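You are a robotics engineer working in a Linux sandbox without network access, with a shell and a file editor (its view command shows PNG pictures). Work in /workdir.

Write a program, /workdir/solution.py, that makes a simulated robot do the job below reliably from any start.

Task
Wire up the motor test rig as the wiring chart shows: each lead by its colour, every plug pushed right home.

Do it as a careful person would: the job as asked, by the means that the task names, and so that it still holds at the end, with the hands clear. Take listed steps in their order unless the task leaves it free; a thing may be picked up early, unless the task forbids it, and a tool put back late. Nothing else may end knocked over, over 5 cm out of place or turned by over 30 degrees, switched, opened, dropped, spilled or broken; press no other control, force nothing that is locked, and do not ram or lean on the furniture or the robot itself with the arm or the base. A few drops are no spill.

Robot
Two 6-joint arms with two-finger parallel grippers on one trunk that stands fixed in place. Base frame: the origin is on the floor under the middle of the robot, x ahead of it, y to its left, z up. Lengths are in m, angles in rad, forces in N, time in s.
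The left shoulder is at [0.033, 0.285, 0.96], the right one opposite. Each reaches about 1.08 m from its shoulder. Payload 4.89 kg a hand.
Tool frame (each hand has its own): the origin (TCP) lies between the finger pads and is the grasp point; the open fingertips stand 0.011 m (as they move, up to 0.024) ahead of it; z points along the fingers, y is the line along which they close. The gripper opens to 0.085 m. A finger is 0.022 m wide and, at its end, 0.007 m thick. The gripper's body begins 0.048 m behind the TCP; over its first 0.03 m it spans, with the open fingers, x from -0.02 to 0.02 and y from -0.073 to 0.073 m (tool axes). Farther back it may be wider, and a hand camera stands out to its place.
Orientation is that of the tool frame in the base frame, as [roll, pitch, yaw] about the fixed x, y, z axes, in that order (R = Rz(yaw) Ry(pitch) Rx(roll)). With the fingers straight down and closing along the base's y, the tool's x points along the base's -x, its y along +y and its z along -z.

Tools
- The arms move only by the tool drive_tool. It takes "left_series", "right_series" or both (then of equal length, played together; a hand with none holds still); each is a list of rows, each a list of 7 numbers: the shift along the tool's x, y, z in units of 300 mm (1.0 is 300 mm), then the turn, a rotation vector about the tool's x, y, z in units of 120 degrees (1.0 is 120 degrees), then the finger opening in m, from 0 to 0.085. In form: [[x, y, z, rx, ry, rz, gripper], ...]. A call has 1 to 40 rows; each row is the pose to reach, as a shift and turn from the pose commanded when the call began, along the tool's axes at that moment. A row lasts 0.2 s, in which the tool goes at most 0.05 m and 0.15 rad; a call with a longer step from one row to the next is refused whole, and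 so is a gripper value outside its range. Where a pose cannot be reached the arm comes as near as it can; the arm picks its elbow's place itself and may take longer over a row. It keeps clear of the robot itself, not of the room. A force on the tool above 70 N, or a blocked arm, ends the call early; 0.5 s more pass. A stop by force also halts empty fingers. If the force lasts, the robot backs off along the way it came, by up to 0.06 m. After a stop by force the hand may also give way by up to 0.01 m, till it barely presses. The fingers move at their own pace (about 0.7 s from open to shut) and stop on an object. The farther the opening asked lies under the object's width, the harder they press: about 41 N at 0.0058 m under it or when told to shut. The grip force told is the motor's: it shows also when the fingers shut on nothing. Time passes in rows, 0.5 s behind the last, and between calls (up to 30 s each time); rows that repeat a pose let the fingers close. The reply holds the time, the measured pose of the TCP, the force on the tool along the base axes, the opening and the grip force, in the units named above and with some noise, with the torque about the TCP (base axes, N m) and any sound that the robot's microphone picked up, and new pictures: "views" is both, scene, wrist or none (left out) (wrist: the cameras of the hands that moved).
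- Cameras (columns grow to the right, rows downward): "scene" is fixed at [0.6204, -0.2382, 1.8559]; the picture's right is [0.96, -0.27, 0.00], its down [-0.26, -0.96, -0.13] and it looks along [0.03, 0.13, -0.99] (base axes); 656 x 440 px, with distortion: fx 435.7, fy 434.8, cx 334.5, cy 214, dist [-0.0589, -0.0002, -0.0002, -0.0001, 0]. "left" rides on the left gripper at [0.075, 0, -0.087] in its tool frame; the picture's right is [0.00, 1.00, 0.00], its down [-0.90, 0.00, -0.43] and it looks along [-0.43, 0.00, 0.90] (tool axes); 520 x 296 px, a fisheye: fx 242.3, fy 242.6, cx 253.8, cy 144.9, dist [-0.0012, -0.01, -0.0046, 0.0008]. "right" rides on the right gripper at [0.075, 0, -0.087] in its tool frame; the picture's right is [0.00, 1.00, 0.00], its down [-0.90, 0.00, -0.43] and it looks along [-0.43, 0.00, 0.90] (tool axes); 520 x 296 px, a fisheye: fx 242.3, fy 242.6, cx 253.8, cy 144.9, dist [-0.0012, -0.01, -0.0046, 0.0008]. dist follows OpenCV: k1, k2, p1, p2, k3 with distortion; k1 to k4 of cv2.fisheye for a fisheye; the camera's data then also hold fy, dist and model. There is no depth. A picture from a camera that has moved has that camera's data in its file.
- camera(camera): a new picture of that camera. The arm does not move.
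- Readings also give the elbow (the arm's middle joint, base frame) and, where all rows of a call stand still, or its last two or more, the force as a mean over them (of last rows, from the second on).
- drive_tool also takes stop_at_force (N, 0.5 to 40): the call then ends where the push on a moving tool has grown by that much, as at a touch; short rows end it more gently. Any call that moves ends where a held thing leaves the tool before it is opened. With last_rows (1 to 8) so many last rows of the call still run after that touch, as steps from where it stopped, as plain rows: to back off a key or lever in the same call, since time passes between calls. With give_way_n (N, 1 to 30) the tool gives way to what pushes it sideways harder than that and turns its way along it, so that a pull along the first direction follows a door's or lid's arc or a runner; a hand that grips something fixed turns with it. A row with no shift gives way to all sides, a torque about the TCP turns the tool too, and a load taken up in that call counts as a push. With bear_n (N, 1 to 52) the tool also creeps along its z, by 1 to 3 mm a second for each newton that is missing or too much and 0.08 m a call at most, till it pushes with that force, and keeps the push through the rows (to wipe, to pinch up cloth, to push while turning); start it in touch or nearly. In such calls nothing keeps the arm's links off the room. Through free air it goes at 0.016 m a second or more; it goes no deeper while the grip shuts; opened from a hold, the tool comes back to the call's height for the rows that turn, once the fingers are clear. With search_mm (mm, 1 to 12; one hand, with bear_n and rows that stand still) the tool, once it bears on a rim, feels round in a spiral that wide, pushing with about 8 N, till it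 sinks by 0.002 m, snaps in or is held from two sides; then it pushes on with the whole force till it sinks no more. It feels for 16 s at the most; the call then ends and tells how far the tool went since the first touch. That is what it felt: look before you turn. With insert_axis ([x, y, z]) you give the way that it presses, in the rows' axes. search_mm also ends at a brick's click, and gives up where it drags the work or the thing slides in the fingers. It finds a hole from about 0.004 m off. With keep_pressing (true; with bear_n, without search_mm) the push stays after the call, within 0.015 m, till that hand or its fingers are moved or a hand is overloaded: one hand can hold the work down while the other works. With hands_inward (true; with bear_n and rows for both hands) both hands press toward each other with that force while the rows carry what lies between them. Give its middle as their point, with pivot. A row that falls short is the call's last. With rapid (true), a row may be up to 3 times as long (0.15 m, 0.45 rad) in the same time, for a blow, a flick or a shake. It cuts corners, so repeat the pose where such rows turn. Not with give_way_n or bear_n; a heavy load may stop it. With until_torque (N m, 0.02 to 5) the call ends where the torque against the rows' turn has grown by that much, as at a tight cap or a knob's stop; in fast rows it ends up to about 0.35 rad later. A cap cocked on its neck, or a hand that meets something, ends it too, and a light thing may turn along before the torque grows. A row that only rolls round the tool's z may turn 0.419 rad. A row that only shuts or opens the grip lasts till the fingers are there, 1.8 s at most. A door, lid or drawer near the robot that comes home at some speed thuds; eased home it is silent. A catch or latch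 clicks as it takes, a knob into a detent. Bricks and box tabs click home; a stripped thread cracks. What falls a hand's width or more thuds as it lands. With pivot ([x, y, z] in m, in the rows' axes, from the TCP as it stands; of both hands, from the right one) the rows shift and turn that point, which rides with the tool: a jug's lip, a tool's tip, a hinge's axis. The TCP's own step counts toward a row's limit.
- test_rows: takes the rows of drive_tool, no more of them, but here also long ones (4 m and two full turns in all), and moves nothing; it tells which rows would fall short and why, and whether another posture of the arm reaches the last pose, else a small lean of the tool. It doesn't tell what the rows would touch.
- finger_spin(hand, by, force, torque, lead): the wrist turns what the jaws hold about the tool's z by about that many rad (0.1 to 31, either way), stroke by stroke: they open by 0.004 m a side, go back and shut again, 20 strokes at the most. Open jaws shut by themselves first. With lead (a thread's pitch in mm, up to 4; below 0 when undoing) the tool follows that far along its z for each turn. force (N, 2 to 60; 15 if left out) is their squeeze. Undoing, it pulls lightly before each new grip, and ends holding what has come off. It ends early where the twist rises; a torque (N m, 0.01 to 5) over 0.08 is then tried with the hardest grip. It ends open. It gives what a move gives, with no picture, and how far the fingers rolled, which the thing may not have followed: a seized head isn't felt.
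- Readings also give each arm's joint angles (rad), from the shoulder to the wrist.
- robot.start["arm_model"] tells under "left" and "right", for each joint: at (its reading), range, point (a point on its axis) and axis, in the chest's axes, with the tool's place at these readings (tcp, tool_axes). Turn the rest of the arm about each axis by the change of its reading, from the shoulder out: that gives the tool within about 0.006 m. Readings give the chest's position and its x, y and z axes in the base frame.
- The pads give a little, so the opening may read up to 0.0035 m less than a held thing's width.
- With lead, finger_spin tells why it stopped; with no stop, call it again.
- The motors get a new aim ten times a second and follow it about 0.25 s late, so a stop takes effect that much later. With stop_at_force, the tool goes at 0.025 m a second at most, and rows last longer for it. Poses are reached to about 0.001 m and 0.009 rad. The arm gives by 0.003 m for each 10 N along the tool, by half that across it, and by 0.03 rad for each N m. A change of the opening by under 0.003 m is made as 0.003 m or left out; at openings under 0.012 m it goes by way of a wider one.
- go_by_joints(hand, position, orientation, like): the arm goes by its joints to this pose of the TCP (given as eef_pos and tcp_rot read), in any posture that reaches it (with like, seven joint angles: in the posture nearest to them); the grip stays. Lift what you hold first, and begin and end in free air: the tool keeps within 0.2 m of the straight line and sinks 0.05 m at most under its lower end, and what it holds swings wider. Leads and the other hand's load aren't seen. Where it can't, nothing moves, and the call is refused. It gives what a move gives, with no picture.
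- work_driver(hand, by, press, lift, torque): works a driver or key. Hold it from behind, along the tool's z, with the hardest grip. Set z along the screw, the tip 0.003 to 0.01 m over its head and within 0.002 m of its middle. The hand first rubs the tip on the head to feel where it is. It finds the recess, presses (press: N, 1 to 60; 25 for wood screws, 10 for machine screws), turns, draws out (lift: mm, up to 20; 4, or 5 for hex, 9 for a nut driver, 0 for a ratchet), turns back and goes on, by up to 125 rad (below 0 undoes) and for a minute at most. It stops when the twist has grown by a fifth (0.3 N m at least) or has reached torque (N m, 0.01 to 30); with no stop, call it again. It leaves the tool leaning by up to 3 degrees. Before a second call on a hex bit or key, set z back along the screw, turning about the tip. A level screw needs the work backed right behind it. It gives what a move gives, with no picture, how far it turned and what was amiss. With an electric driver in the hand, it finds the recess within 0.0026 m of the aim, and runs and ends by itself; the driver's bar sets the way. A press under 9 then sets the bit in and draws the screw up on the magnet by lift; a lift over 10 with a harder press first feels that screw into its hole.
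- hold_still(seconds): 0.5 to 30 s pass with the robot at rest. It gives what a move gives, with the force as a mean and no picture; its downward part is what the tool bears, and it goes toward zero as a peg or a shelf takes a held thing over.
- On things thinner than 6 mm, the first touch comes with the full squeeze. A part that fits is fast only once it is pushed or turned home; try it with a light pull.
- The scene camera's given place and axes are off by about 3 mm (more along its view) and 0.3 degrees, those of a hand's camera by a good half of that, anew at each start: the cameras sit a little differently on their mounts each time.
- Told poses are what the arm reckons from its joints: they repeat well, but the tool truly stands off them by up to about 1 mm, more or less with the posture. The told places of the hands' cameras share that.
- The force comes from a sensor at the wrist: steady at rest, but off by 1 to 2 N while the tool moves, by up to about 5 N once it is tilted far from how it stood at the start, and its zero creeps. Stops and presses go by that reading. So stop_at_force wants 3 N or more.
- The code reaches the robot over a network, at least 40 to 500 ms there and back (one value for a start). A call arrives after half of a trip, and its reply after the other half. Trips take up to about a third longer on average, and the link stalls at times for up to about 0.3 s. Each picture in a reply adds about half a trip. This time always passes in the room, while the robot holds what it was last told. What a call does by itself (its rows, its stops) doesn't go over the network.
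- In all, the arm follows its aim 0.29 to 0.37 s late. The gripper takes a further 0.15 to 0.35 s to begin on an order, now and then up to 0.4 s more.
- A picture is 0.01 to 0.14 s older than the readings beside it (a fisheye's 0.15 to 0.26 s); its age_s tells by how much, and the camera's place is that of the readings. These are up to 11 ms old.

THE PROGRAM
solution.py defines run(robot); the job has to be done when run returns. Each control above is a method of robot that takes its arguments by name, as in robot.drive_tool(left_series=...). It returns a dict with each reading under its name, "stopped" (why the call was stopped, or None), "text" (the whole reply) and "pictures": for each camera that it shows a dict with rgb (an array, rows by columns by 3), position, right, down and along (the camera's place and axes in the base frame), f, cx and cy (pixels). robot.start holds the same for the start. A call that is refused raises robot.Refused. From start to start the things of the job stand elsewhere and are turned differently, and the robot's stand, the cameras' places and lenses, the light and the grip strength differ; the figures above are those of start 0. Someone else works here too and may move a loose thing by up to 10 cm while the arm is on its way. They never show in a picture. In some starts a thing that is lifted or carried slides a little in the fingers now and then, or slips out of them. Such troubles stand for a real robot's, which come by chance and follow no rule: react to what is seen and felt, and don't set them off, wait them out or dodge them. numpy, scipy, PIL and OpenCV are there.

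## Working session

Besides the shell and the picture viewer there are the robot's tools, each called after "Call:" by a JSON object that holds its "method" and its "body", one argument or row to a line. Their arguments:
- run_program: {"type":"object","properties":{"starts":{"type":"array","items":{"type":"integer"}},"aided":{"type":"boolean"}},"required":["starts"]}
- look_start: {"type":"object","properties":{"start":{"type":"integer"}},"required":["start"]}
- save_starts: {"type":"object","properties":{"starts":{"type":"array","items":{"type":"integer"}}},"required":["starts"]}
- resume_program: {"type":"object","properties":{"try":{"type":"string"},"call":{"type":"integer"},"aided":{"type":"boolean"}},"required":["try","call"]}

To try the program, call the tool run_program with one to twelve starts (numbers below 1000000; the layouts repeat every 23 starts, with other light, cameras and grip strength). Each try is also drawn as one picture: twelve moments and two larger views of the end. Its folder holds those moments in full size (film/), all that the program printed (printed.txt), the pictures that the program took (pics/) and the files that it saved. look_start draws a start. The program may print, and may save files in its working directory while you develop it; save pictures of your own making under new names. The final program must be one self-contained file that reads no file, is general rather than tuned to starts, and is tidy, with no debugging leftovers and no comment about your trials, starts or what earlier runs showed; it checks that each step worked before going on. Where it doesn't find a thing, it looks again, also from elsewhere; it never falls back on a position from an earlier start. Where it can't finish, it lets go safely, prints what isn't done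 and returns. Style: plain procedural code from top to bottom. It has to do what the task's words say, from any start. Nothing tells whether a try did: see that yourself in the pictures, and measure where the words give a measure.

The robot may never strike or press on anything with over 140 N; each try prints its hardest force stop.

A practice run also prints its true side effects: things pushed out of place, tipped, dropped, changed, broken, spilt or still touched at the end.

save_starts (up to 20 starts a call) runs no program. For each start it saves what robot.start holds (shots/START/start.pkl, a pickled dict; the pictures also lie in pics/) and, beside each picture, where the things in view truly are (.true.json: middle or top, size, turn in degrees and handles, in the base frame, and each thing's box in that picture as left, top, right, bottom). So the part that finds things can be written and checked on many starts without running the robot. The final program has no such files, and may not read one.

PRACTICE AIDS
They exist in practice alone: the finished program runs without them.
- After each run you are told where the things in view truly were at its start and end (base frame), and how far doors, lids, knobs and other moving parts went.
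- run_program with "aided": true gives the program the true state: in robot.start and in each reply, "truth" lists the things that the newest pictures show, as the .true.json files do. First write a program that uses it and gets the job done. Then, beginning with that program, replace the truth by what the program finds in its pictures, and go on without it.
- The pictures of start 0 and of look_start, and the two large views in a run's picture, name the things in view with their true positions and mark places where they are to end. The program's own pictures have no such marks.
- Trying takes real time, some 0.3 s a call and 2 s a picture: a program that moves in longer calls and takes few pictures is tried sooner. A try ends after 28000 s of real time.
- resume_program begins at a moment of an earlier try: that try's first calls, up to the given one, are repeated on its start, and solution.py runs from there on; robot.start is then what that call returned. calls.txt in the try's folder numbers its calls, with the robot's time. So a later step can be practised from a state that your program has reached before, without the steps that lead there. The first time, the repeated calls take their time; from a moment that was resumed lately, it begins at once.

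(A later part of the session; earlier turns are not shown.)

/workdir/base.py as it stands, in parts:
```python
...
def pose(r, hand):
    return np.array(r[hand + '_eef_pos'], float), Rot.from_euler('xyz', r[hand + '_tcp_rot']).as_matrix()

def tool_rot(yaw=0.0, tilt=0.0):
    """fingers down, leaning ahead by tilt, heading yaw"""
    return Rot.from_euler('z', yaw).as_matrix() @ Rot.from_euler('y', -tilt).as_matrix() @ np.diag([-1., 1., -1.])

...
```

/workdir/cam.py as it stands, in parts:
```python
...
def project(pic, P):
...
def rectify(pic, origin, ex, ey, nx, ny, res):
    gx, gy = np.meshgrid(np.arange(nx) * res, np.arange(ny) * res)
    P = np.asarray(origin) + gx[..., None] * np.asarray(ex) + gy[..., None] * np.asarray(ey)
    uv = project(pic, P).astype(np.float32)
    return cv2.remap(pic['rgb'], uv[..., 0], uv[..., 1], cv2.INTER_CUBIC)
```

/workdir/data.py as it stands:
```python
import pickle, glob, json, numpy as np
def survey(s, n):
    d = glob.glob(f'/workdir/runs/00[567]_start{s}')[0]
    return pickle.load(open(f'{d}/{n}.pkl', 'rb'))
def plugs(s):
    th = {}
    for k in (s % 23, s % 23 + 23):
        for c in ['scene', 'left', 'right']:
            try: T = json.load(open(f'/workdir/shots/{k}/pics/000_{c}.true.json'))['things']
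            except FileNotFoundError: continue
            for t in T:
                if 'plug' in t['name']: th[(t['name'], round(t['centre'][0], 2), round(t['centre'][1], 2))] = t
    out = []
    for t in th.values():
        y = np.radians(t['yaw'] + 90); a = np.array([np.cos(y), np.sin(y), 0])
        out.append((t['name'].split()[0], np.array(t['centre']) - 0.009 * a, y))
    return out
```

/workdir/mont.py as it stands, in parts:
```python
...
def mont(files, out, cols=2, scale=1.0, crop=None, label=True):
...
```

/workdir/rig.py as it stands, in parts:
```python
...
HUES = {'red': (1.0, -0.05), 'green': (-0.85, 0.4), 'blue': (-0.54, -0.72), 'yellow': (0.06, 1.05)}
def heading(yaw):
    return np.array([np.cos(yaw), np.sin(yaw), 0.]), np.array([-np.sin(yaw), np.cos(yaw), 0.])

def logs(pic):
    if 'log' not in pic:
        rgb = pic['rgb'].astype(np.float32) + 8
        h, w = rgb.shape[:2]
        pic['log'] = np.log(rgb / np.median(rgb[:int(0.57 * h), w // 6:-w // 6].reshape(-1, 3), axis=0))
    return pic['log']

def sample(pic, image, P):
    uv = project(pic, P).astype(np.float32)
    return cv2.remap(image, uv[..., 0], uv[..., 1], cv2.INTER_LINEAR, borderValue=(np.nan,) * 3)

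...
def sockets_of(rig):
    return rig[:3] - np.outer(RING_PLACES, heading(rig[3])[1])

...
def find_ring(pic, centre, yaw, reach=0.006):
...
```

View /workdir/tmp/a.png

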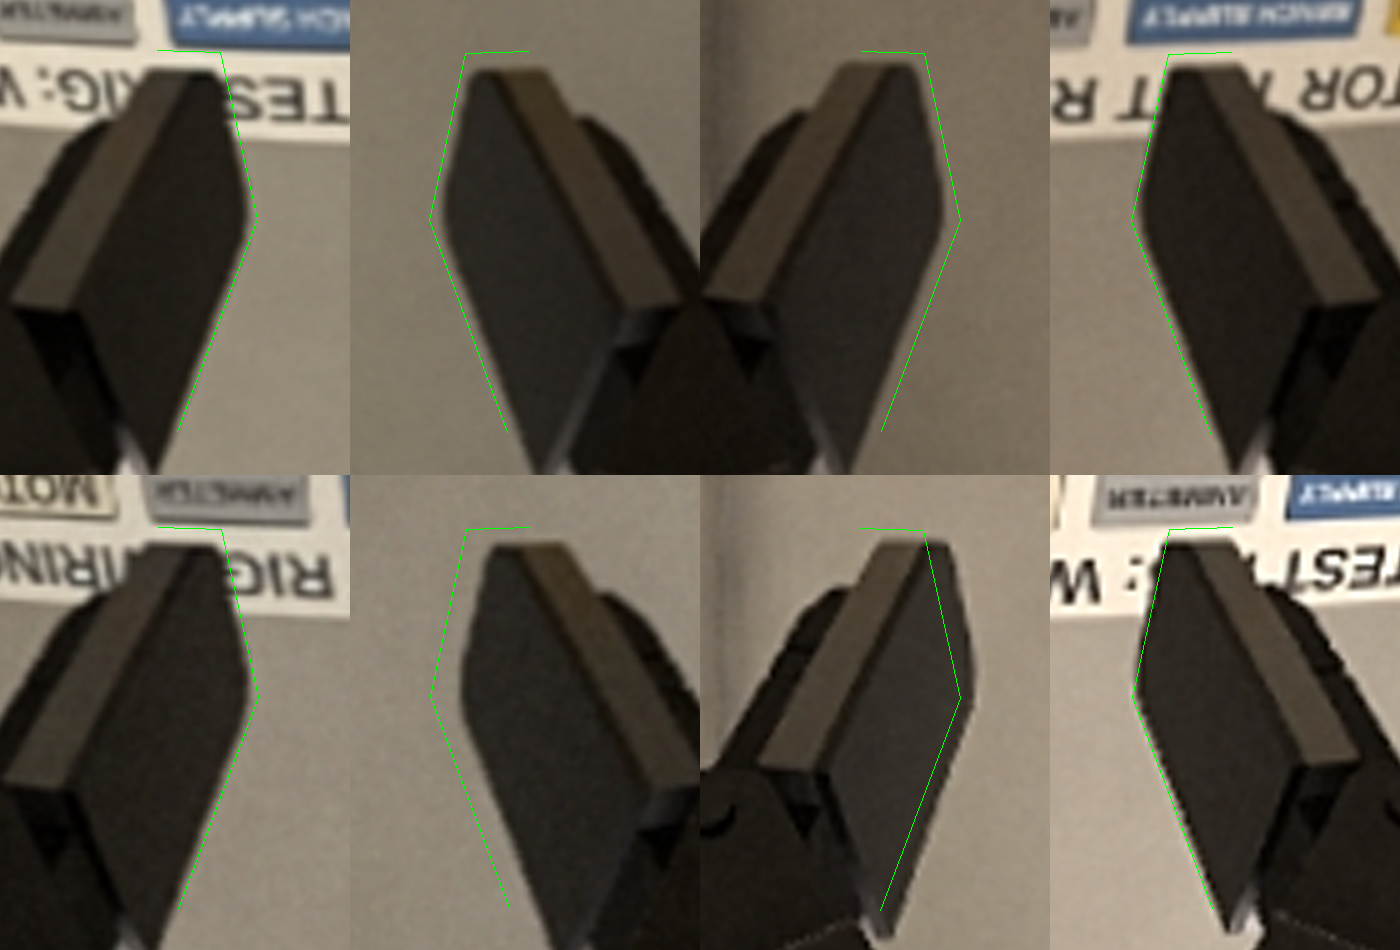

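```bash
cd /workdir; cat > calib.py <<'EOF'
from rig import *
def finger_edges(width, tip=0.0095, half=0.0107, gap=0.0003):
    pts, outs = [], []
    for side in (-1, 1):
        y = side * (width / 2 + gap)
        for a, b, out in (((half, y + side * 0.002, tip), (half, y + side * 0.0055, tip), (0, 0, 1)),
                          ((0.007, y, tip), (-0.007, y, tip), (0, 0, 1)),
                          ((-half, y, tip - 0.004), (-half, y, tip - 0.026), (-1, 0, 0))):
            for t in np.linspace(0, 1, 6):
                pts.append([np.add(a, t * np.subtract(b, a)), np.subtract(b, a), out])
    return np.array(pts, float)

def mount_error(pics, tcp, R, width, **kw):
    pic = pics[-1]
    grey = np.median([p['rgb'].mean(axis=2) for p in pics], axis=0).astype(np.float32)
    E = finger_edges(width, **kw)
    at = lambda pts, d: project(pic, tcp + (pts - d) @ R.T)
    d = np.zeros(3)
    for reach in (10, 4, 3):
        uv = at(E[:, 0], d)
        t = at(E[:, 0] + 0.05 * E[:, 1], d) - uv
        n = np.c_[-t[:, 1], t[:, 0]] / np.linalg.norm(t, axis=1)[:, None]
        n *= np.sign(np.sum(n * (at(E[:, 0] + 0.001 * E[:, 2], d) - uv), axis=1))[:, None]
        s = np.arange(-reach, reach + 0.01, 0.25)
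        q = (uv[:, None] + s[None, :, None] * n[:, None]).astype(np.float32)
        slope = np.gradient(cv2.GaussianBlur(cv2.remap(grey, q[..., 0], q[..., 1], cv2.INTER_CUBIC), (0, 1), 2), axis=1)
        w = np.clip(slope - 0.6 * slope.max(axis=1, keepdims=True), 0, None) + 1e-9
        edge = uv + n * (w @ s / w.sum(axis=1))[:, None]
        fit = least_squares(lambda x: np.r_[np.sum((at(E[:, 0], x / 1000) - edge) * n, axis=1), 0.15 * x], d * 1000, loss='cauchy', f_scale=0.5)
        d = fit.x / 1000
    return d, np.median(np.abs(fit.fun))
EOF
cat > t6.py <<'EOF'
from data import *; from calib import *; from base import pose
np.set_printoptions(precision=2,suppress=True,linewidth=200)
rigs=pickle.load(open('rigs.pkl','rb'))
D=[];Q=[]; rec=[]
for s in range(1,24):
    rs=[survey(s,n) for n in ('top','chart','over','close1','close2')]
    for h in ('left','right'):
        pics=[r['pictures'][h] for r in rs]; p,R=pose(rs[-1],h)
        d,q=mount_error(pics,p,R,0.085); D.append(d); Q.append(q)
        obs=[]
        for k in (2,3,4):
            for i,c in enumerate(sockets_of(rigs[s])):
                v=c-pics[k]['position']
                if abs(v[1])>v[0]*1.1: continue
                f=find_ring(pics[k],c,rigs[s][3])
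                if f is not None: obs.append((k,i,project(pics[k],f[0])))
        rec.append((s,h,d,obs,[pose(r,h)[1] for r in rs],[{k:v for k,v in p.items() if k not in('rgb','log')} for p in pics]))
print('mean',np.mean(D,0)*1000,'sd',np.std(D,0)*1000,'q',np.percentile(Q,[50,100]))
PL=np.array([0,0.056,0.147,0.203,0.259,0.350,0.406,0.491,0.545,0.599])
for use in (0,1):
    X=[]
    for s,h,d,obs,Rs,pics in rec:
        dd=(d-np.mean(D,0))*use
        f=lambda x: np.concatenate([project(pics[k],x[:3]-PL[i]*heading(x[3])[1]-Rs[k]@dd)-uv for k,i,uv in obs])
        o=least_squares(f,rigs[s]); x=o.x.copy(); c=x[:3]-(0.15 if h=='left' else 0.45)*heading(x[3])[1]
        X.append(np.r_[c*1000,x[3]*1000,np.sqrt(np.mean(o.fun**2))])
    X=np.array(X); X[:,1]=(X[:,1]+25)%50-25
    print(use,'L',X[::2].mean(0),X[::2].std(0),'R',X[1::2].mean(0),X[1::2].std(0))
EOF
python3 t6.py
```

```text
mean [ 1.09  0.02 -0.46] sd [1.16 1.08 1.83] q [0.31 0.55]
0 L [860.85  -2.15 791.63   0.08   0.28] [1.59 1.07 1.46 2.84 0.09] R [861.9   -2.56 791.94  -0.65   0.29] [1.97 1.27 1.45 2.58 0.09]
1 L [861.47  -2.4  791.6    0.08   0.28] [0.84 0.49 0.47 2.84 0.09] R [861.28  -2.31 791.97  -0.63   0.29] [0.98 0.54 0.58 2.6  0.1 ]
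```

```bash
cd /workdir
sed -i 's/^RING_PLACES = .*/RING_PLACES = np.array([0, 0.056, 0.147, 0.203, 0.259, 0.350, 0.406, 0.491, 0.545, 0.599])/' rig.py
cat > plug.py <<'EOF'
from calib import *
COLOURS = ['red', 'yellow', 'black', 'green', 'blue']
BODY = np.array([[x, y, z] for x in (-0.017, 0.017) for y, z in
                 ((-7, -5), (-5, -7), (5, -7), (7, -5), (7, 5), (5, 7), (-5, 7), (-7, 5))]) * [1, 0.001, 0.001]
SLEEVE = np.array([[x, r * np.cos(a), r * np.sin(a)] for x, r in ((-0.017, 0.0046), (-0.031, 0.003))
                   for a in np.arange(8) * np.pi / 4])

def shares(pic):
    """how much each pixel looks like each lead, 0..1"""
    if 'shares' not in pic:
        L = cv2.GaussianBlur(logs(pic), (0, 0), 0.6)
        rg, gb = L[..., 0] - L[..., 1], L[..., 1] - L[..., 2]
        out = {}
        for colour, hue in HUES.items():
            size = np.hypot(*hue)
            along, across = (rg * hue[0] + gb * hue[1]) / size, np.abs(rg * hue[1] - gb * hue[0]) / size
            out[colour] = np.clip(along / (0.8 * size), 0, 1) * np.clip(1.6 - across / (0.07 + 0.3 * np.abs(along)), 0, 1)
        lum = L.max(axis=2)
        around = cv2.morphologyEx(lum, cv2.MORPH_CLOSE, cv2.getStructuringElement(cv2.MORPH_ELLIPSE, (37, 37)))
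        out['black'] = np.clip((1 - np.exp(lum - around) - 0.08) / 0.4, 0, 1) * np.clip((0.42 - np.hypot(rg + 0.05, gb + 0.17)) / 0.15, 0, 1)
        pic['shares'] = {c: v.astype(np.float32) for c, v in out.items()}
    return pic['shares']

def plug_axes(plug):
    return Rot.from_euler('ZY', [plug[3], -plug[4]]).as_matrix()

def outside(pic, points, px):
    hull = cv2.convexHull(project(pic, points).astype(np.float32), returnPoints=False)[:, 0]
    uv = project(pic, points[hull])
    t = np.roll(uv, -1, axis=0) - uv
    n = np.c_[t[:, 1], -t[:, 0]] / (np.linalg.norm(t, axis=1)[:, None] + 1e-9)
    return (px @ n.T - np.sum(n * uv, axis=1)).max(axis=1)

def outline_distance(pic, centre, A, px):
    return np.minimum(outside(pic, centre + BODY @ A.T, px), outside(pic, centre + SLEEVE @ A.T, px))

def plug_pixels(pic, colour, centre, A, margin):
    h, w = pic['rgb'].shape[:2]
    scale = pic['f'] / np.linalg.norm(centre - pic['position'])
    u, v = project(pic, centre)
    r = scale * (0.035 + margin) * 1.3
    us, vs = np.meshgrid(np.arange(max(0, int(u - r)), min(w, int(u + r))), np.arange(max(0, int(v - r)), min(h, int(v + r))))
    px = np.c_[us.ravel(), vs.ravel()]
    px = px[pic['clear'][px[:, 1], px[:, 0]] & (outline_distance(pic, centre, A, px) < margin * scale + 1.5)]
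    S = shares(pic)
    own = S[colour][px[:, 1], px[:, 0]]
    other = np.max([S[c][px[:, 1], px[:, 0]] for c in COLOURS if c not in (colour, 'black')], axis=0)
    weight = np.clip(1.3 - 2 * other, 0.15, 1)
    return px, own, weight

def fit_plug(pics, colour, start, spread, margins=(0.007, 0.004)):
    plug = np.array(start, float)
    unit = np.array([1e-3, 1e-3, 1e-3, 0.03, 0.03])
    for margin in margins:
        data = [(pic, *plug_pixels(pic, colour, plug[:3], plug_axes(plug), margin)) for pic in pics]
        if sum(len(d[1]) for d in data) < 40: return plug, 0.
        soft = 0.6 if margin == margins[-1] else 1.2
        def model(p, pic, px):
            return 0.5 - 0.5 * np.tanh(outline_distance(pic, p[:3], plug_axes(p), px) / (2 * soft))
        def misfit(x):
            p = start + x * unit
            return np.concatenate([(model(p, pic, px) - own) * weight for pic, px, own, weight in data] + [x * unit / spread * 0.7])
        plug = start + unit * least_squares(misfit, (plug - start) / unit + 1e-3, diff_step=None, max_nfev=15, xtol=1e-3, ftol=1e-4).x
    both = either = 0
    for pic, px, own, weight in data:
        m = model(plug, pic, px)
        both += np.minimum(m, own) @ weight; either += np.maximum(m, own) @ weight
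    return plug, both / max(either, 1e-6)

def clear_mask(pic, tcp, R, width):
    h, w = pic['rgb'].shape[:2]
    mask = np.zeros((h, w), np.uint8)
    cv2.circle(mask, (int(pic['cx']), int(pic['cy'])), int(0.98 * pic['f']), 1, -1)
    tip = 0.011 + 0.013 * np.sqrt(max(0, 1 - (width / 0.085) ** 2))
    for side in (-1, 1):
        finger = [(x, side * (width / 2 + y), tip + z) for x in (-0.011, 0.011) for y, z in ((0, 0), (0.008, 0), (0.015, -0.012), (0.015, -0.04), (0, -0.04))]
        link = [(x, side * y, z) for x in (-0.02, 0.02) for y, z in ((width / 2 + 0.002, tip - 0.038), (width / 2 + 0.033, tip - 0.035), (0.075, -0.07), (0, -0.07), (0.004, -0.048))]
        for part in (finger, link):
            cv2.fillConvexPoly(mask, cv2.convexHull(project(pic, tcp + np.array(part) @ R.T).round().astype(np.int32)), 0)
    mask[-12:] = 0
    return cv2.erode(mask, np.ones((3, 3), np.uint8)) > 0

def behind_rig(rig, eye, P):
    ahead, left = heading(rig[3])
    hidden = np.zeros(P.shape[:-1], bool)
    for up in (0.0, 0.02, 0.04, 0.06, 0.08):
        Q = P + (eye - P) * (up / np.maximum(eye[2] - P[..., 2:], 1e-3)) - rig[:3]
        hidden |= (Q @ ahead > -0.002) & (np.abs(Q @ left + 0.3) < 0.335)
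    return hidden

def find_plugs(pic, colour, rig, level):
    res = 0.002
    ahead, left = heading(rig[3])
    a, b = np.meshgrid(np.arange(-0.42, 0.2, res), np.arange(-0.9, 0.3, res))
    P = np.array([rig[0], rig[1], level]) + a[..., None] * ahead + b[..., None] * left
    seen = np.nan_to_num(sample(pic, shares(pic)[colour] * pic['clear'], P))
    seen[behind_rig(rig, pic['position'], P) | (np.linalg.norm(P - pic['position'], axis=2) > 1.75 * (pic['position'][2] - level))] = 0
    depth = cv2.GaussianBlur(cv2.distanceTransform((seen > 0.5).astype(np.uint8), cv2.DIST_L2, 5), (0, 0), 2.5) * res
    found = []
    for j, i in sorted(zip(*np.nonzero((depth > 0.0032) & (depth < 0.014) & (depth >= cv2.dilate(depth, np.ones((11, 11)))))), key=lambda k: -depth[k])[:10]:
        px, own, weight = plug_pixels(pic, colour, P[j, i], np.eye(3), 0.025)
        trials = []
        for yaw in np.arange(24) * np.pi / 12:
            A = plug_axes([0, 0, 0, yaw, 0])
            for shift in (0, 0.005):
                inside = outline_distance(pic, P[j, i] + shift * A[:, 0], A, px) < 0
                trials.append(((own - 0.5) * weight @ inside, yaw, P[j, i] + shift * A[:, 0]))
        best = max(trials, key=lambda t: t[0])
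        back = max((t for t in trials if np.cos(t[1] - best[1]) < 0), key=lambda t: t[0])
        fits = [fit_plug([pic], colour, np.r_[c, yaw, 0], [0.02, 0.02, 0.0003, 1, 0.01]) for _, yaw, c in (best, back)]
        fits.sort(key=lambda f: -f[1])
        found.append((*fits[0], fits[0][1] - fits[1][1]))
    return found
from scipy.spatial.transform import Rotation as Rot
EOF
cat > t7.py <<'EOF'
from data import *; from plug import *; from base import pose; import time, collections
np.set_printoptions(precision=2,suppress=True,linewidth=200)
rigs=pickle.load(open('rigs.pkl','rb'))
E=collections.defaultdict(list); t=time.time()
for s in range(1,24):
    rs=[survey(s,n) for n in ('top','chart','over','close1','close2')]
    hit=set()
    for h in ('left','right'):
        p,R=pose(rs[-1],h); d,q=mount_error([r['pictures'][h] for r in rs],p,R,0.085); d-=[0.00109,0,-0.00046]
        pic=rs[0]['pictures'][h]; p,R=pose(rs[0],h); pic['position']=pic['position']+R@d; pic['clear']=clear_mask(pic,p,R,0.085)
        T=plugs(s)
        for c in COLOURS:
            for pl,sc,mg in find_plugs(pic,c,rigs[s],0.747):
                k=min((i for i in range(len(T)) if T[i][0]==c),key=lambda i:np.linalg.norm(T[i][1]-pl[:3]))
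                e=pl[:3]-T[k][1]; ey=(pl[3]-T[k][2]+np.pi)%(2*np.pi)-np.pi
                if np.linalg.norm(e)<0.012:
                    a,l=heading(T[k][2]); E[c].append([e@a*1000,e@l*1000,np.degrees(ey),sc,mg]); hit.add(k)
                    if abs(ey)>0.3 or sc<0.5: print('poor',s,h,c,pl,np.array(E[c][-1]))
                elif sc>0.45: print('false',s,h,c,pl,round(sc,2))
    if len(hit)<10: print('missed',s,[T[k][:2] for k in range(len(T)) if k not in hit])
for c,v in E.items(): print(c,len(v),'med',np.median(v,0),'sd',np.std(v,0),'min',np.min(v,0))
print(time.time()-t)
EOF
python3 t7.py | tail -40
```

```text
false 21 right black [ 0.76 -0.59  0.75  3.23 -0.  ] 0.52
false 22 left black [ 0.56 -0.15  0.75  1.85 -0.  ] 0.55
false 22 left black [ 0.52 -0.12  0.75  3.37  0.  ] 0.63
false 22 left black [ 0.86  0.42  0.75  4.91 -0.  ] 0.57
false 22 left black [ 0.55 -0.2   0.75  4.28  0.  ] 0.49
false 22 left black [ 0.86  0.44  0.75  4.86 -0.01] 0.55
false 22 left black [0.75 0.41 0.75 2.74 0.  ] 0.63
false 22 left green [ 0.55 -0.13  0.75  3.86 -0.  ] 0.69
false 22 right black [ 0.56 -0.15  0.75  1.68  0.  ] 0.57
false 22 right black [ 0.67 -0.64  0.75  3.3  -0.  ] 0.57
false 22 right black [ 0.83 -0.63  0.75  3.14  0.  ] 0.55
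false 22 right black [ 0.72 -0.63  0.75  6.15  0.  ] 0.56
false 22 right black [ 0.69 -0.63  0.75  3.16  0.  ] 0.57
false 22 right black [ 0.78 -0.64  0.75  3.28 -0.  ] 0.52
false 22 right black [ 0.64 -0.64  0.75 -0.08 -0.  ] 0.56
false 22 right black [ 0.55 -0.42  0.75  6.09  0.  ] 0.7
false 23 left black [ 0.54 -0.14  0.75  2.64  0.  ] 0.55
false 23 left black [ 0.53 -0.13  0.75 -0.13 -0.  ] 0.57
false 23 left black [ 0.86  0.44  0.75  4.84 -0.  ] 0.51
false 23 left black [ 0.56  0.14  0.75  1.61 -0.  ] 0.67
false 23 left black [ 0.7  -0.32  0.75 -0.02  0.  ] 0.58
false 23 left black [0.86 0.43 0.75 1.51 0.  ] 0.53
false 23 left black [ 0.56 -0.23  0.75  4.4   0.  ] 0.47
false 23 left black [ 0.55 -0.26  0.75  5.88  0.  ] 0.52
false 23 right black [ 0.54 -0.42  0.75  4.65  0.  ] 0.6
false 23 right black [ 0.54 -0.42  0.75  1.47 -0.  ] 0.61
false 23 right black [ 0.68 -0.68  0.75  3.27 -0.  ] 0.56
false 23 right black [ 0.72 -0.68  0.75  3.21 -0.  ] 0.57
false 23 right black [ 0.77 -0.68  0.75 -0.06  0.  ] 0.55
false 23 right black [ 0.82 -0.68  0.75  3.25 -0.  ] 0.56
false 23 right black [ 0.7  -0.68  0.75  3.2  -0.  ] 0.56
false 23 right black [ 0.81 -0.68  0.75  3.25 -0.  ] 0.55
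false 23 right black [ 0.56 -0.43  0.75  4.63  0.  ] 0.72
false 23 right blue [0.56 0.13 0.75 1.65 0.  ] 0.76
red 52 med [-2.11 -0.28  0.69  0.88  0.12] sd [1.14 1.22 0.77 0.01 0.02] min [-4.46 -2.49 -1.92  0.82  0.05]
yellow 91 med [-2.31 -0.3   0.89  0.84  0.09] sd [1.22 1.28 1.64 0.05 0.02] min [-5.24 -2.5  -2.29  0.68  0.05]
black 91 med [-2.33 -0.14 -0.29  0.75  0.03] sd [ 1.46  1.43 26.22  0.03  0.02] min [  -9.28   -3.88 -179.74    0.68    0.  ]
green 92 med [-2.   -0.6  -0.83  0.87  0.11] sd [1.23 1.48 1.53 0.03 0.02] min [-6.08 -5.9  -4.69  0.73  0.07]
blue 55 med [-1.99 -0.97 -0.79  0.88  0.12] sd [1.23 1.21 0.92 0.01 0.02] min [-7.18 -3.09 -3.54  0.82  0.04]
82.1987657546997
```

```bash
cd /workdir; cat > t8.py <<'EOF'
from data import *; from plug import *; from base import pose; from mont import mont
ims=[]
for s,n,h in ((22,'top','left'),(13,'close1','left'),(11,'close2','right')):
    r=survey(s,n); pic=r['pictures'][h]; p,R=pose(r,h); m=clear_mask(pic,p,R,0.085)
    a=pic['rgb'][...,::-1].copy(); a[~m]=a[~m]//2+np.array([0,0,100],np.uint8)
    ims+=[a,np.dstack([(shares(pic)['black']*255).astype(np.uint8)]*3)]
mont(ims,'tmp/a.png',2,1.2)
pic=pickle.load(open('runs/004_start23/above.pkl','rb'))[0]
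out=[]
a,l=heading(np.radians(29)); c=np.array([0.77,0.013,0.747])
for nm in ('above','down'):
  pic=pickle.load(open(f'runs/004_start23/{nm}.pkl','rb'))[0]
  out.append(rectify(pic,c-0.05*a+0.015*l,a,-l,620,200,0.00015))
r=survey(23,'close1')['pictures']['left']; out.append(rectify(r,c-0.05*a+0.015*l,a,-l,620,200,0.00015))
cv2.imwrite('tmp/b.png',np.vstack(out)[...,::-1])
EOF
python3 t8.py
```

```text
(no output)
```

View /workdir/tmp/a.png

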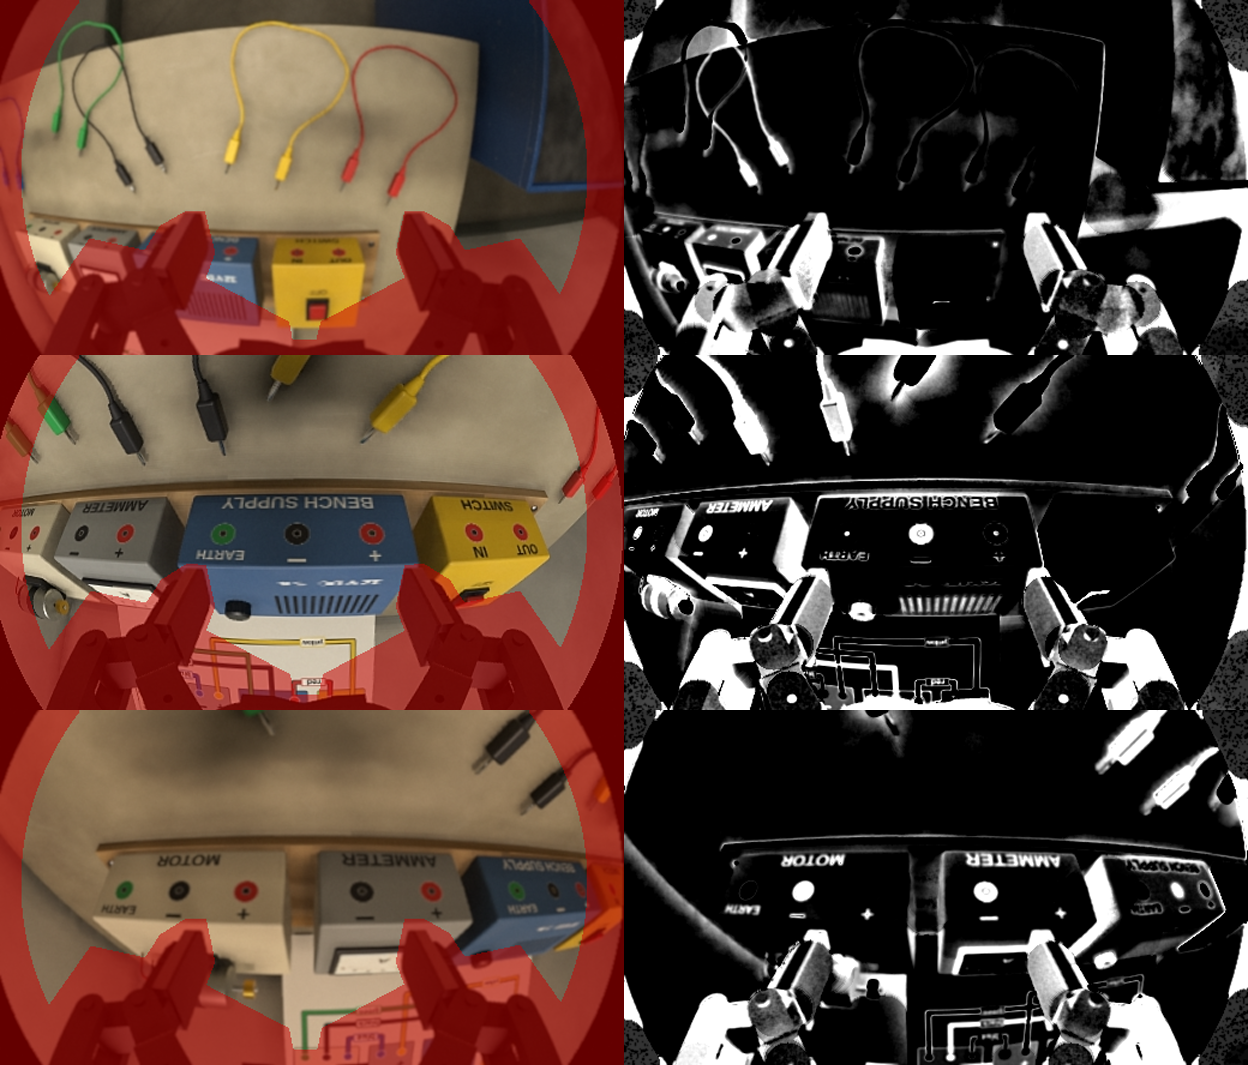

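View /workdir/tmp/b.png

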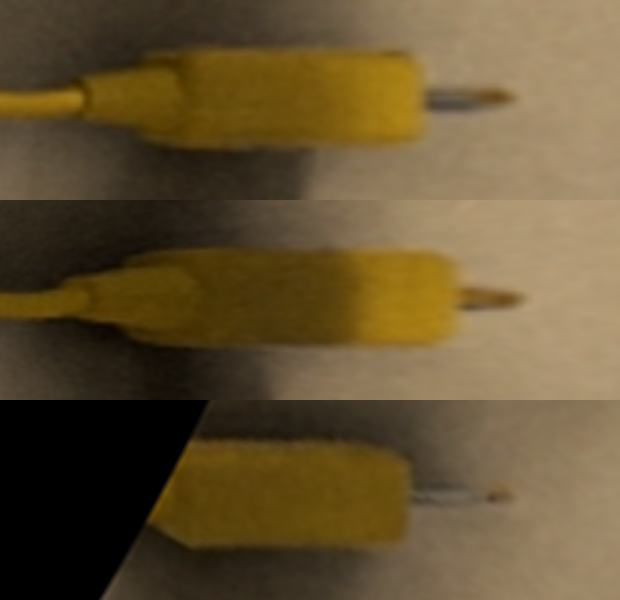

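```bash
cd /workdir; cat > t9.py <<'EOF'
from data import *; import plug as PL; from plug import *; from base import pose
from scipy.optimize import minimize
np.set_printoptions(precision=2,suppress=True,linewidth=200)
items=[]
for s in range(1,24):
    rs=[survey(s,n) for n in ('top','chart','over','close1','close2')]
    for h in ('left','right'):
        p,R=pose(rs[-1],h); d,q=mount_error([r['pictures'][h] for r in rs],p,R,0.085); d-=[0.00109,0,-0.00046]
        for r in rs[2:]:
            pic=r['pictures'][h]; p,R=pose(r,h); pic['position']=pic['position']+R@d; pic['clear']=clear_mask(pic,p,R,0.085)
            for c,b,y in plugs(s):
                u,v=project(pic,b)
                if c!='black' and 100<u<420 and 35<v<160 and np.linalg.norm(b-pic['position'])<0.24:
                    pl,sc=fit_plug([pic],c,np.r_[b,y,0],[0.01,0.01,0.0003,1,0.01])
                    if sc>0.75: items.append((pic,pl,b,*plug_pixels(pic,c,pl[:3],plug_axes(pl),0.004)))
print(len(items))
def shape(x):
    f,b,w,ch,r1,r2,e=x[:7]/1000
    PL.BODY=np.array([[xx,y,z] for xx in (-b,f) for y,z in ((-w,-w+ch),(-w+ch,-w),(w-ch,-w),(w,-w+ch),(w,w-ch),(w-ch,w),(-w+ch,w),(-w,w-ch))])
    PL.SLEEVE=np.array([[xx,r*np.cos(a),r*np.sin(a)] for xx,r in ((-b,r1),(-0.031,r2),(-0.036,0.002)) for a in np.arange(8)*np.pi/4])
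def res(x):
    shape(x)
    return np.concatenate([(0.5-0.5*np.tanh(outline_distance(pic,pl[:3],plug_axes(pl),px)/(2*x[7]))-own)*w for pic,pl,b,px,own,w in items])
o=least_squares(res,[17,17,7,2,4.6,3,0,0.6],diff_step=1e-3); print(o.x)
print('axial offset vs truth',np.mean([(pl[:3]-b)@heading(pl[3])[0] for _,pl,b,*_ in items])*1000)
EOF
python3 t9.py
```

```text
79
[17.02 14.45  6.7   1.65  5.6   2.44  0.    0.68]
axial offset vs truth -1.609881589280561
```

```bash
cd /workdir
cat > t10.py <<'EOF'
import pickle, numpy as np
from scipy.spatial.transform import Rotation as Rot
from base import tool_rot
st=pickle.load(open('shots/0/start.pkl','rb'))
def turn(axis, a):
    K = np.array([[0, -axis[2], axis[1]], [axis[2], 0, -axis[0]], [-axis[1], axis[0], 0]])
    return np.eye(3) + np.sin(a) * K + (1 - np.cos(a)) * K @ K
def fk(m, q):
    R, t = np.eye(3), np.array(st['chest position'])
    pts, axs = [], []
    for p, a, d in zip(np.array(m['point']), np.array(m['axis']), q - np.array(m['at'])):
        pts.append(R @ p + t); axs.append(R @ a)
        T = turn(a, d); t = t + R @ (p - T @ p); R = R @ T
    tcp = R @ m['tcp'] + t
    return tcp, R @ np.array(m['tool_axes']).T, np.r_[np.cross(axs, tcp - np.array(pts)).T, np.array(axs).T]
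def ik(h, p, R):
    m = st['arm_model'][h]; q = np.array(m['at']); lo, hi = np.array(m['range']).T
    for i in range(60):
        p0, R0, J = fk(m, q)
        e = np.r_[p - p0, Rot.from_matrix(R @ R0.T).as_rotvec()]
        if np.abs(e).max() < 5e-4: return q
        dq = J.T @ np.linalg.solve(J @ J.T + 1e-4 * np.eye(6), e)
        q = np.clip(q + dq * min(1, 0.3 / np.abs(dq).max()), lo, hi)
    return None
np.set_printoptions(precision=2,suppress=True,linewidth=200)
for tilt in (0,0.1,0.2,0.35,0.5):
    print(tilt,[ (y,None if (q:=ik('left',np.array([0.842-0.024*np.sin(tilt),y,0.815]),tool_rot(0,tilt))) is None else round(float(q[3]),2)) for y in (0.25,0.1,0.05,0,-0.05,-0.1,-0.15,-0.2,-0.25)])
for tilt in (0.2,0.35):
  for y in (0.0,-0.1,-0.2):
    print(tilt,y,[ (yaw,None if (q:=ik('left',np.array([0.77,y,0.768]),tool_rot(np.radians(yaw),tilt))) is None else round(float(q[3]),2)) for yaw in (-170,-135,-90,-45,0,45,90,135,170)])
EOF
python3 t10.py
```

```text
0 [(0.25, 1.1), (0.1, 0.87), (0.05, 0.75), (0, 0.58), (-0.05, 0.3), (-0.1, None), (-0.15, None), (-0.2, None), (-0.25, None)]
0.1 [(0.25, 1.23), (0.1, 1.01), (0.05, 0.9), (0, 0.76), (-0.05, 0.57), (-0.1, 0.22), (-0.15, None), (-0.2, None), (-0.25, None)]
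0.2 [(0.25, 1.33), (0.1, 1.13), (0.05, 1.03), (0, 0.9), (-0.05, 0.74), (-0.1, 0.51), (-0.15, None), (-0.2, None), (-0.25, None)]
0.35 [(0.25, 1.47), (0.1, 1.27), (0.05, 1.18), (0, 1.06), (-0.05, 0.92), (-0.1, 0.75), (-0.15, 0.5), (-0.2, None), (-0.25, None)]
0.5 [(0.25, 1.58), (0.1, 1.39), (0.05, 1.3), (0, 1.19), (-0.05, 1.06), (-0.1, 0.91), (-0.15, 0.7), (-0.2, 0.4), (-0.25, None)]
0.2 0.0 [(-170, 0.78), (-135, 0.93), (-90, 1.12), (-45, 1.22), (0, 1.2), (45, 1.06), (90, 0.87), (135, 0.71), (170, None)]
0.2 -0.1 [(-170, 0.3), (-135, 0.6), (-90, 0.86), (-45, 0.96), (0, 0.92), (45, 0.72), (90, 0.39), (135, None), (170, None)]
0.2 -0.2 [(-170, None), (-135, None), (-90, 0.37), (-45, 0.55), (0, 0.43), (45, None), (90, None), (135, None), (170, None)]
0.35 0.0 [(-170, 0.55), (-135, 0.86), (-90, 1.2), (-45, 1.35), (0, 1.31), (45, 1.09), (90, 0.73), (135, 0.37), (170, None)]
0.35 -0.1 [(-170, None), (-135, 0.53), (-90, 0.96), (-45, 1.12), (0, 1.05), (45, 0.74), (90, None), (135, None), (170, None)]
0.35 -0.2 [(-170, None), (-135, None), (-90, 0.59), (-45, 0.78), (0, 0.64), (45, None), (90, None), (135, None), (170, None)]
```

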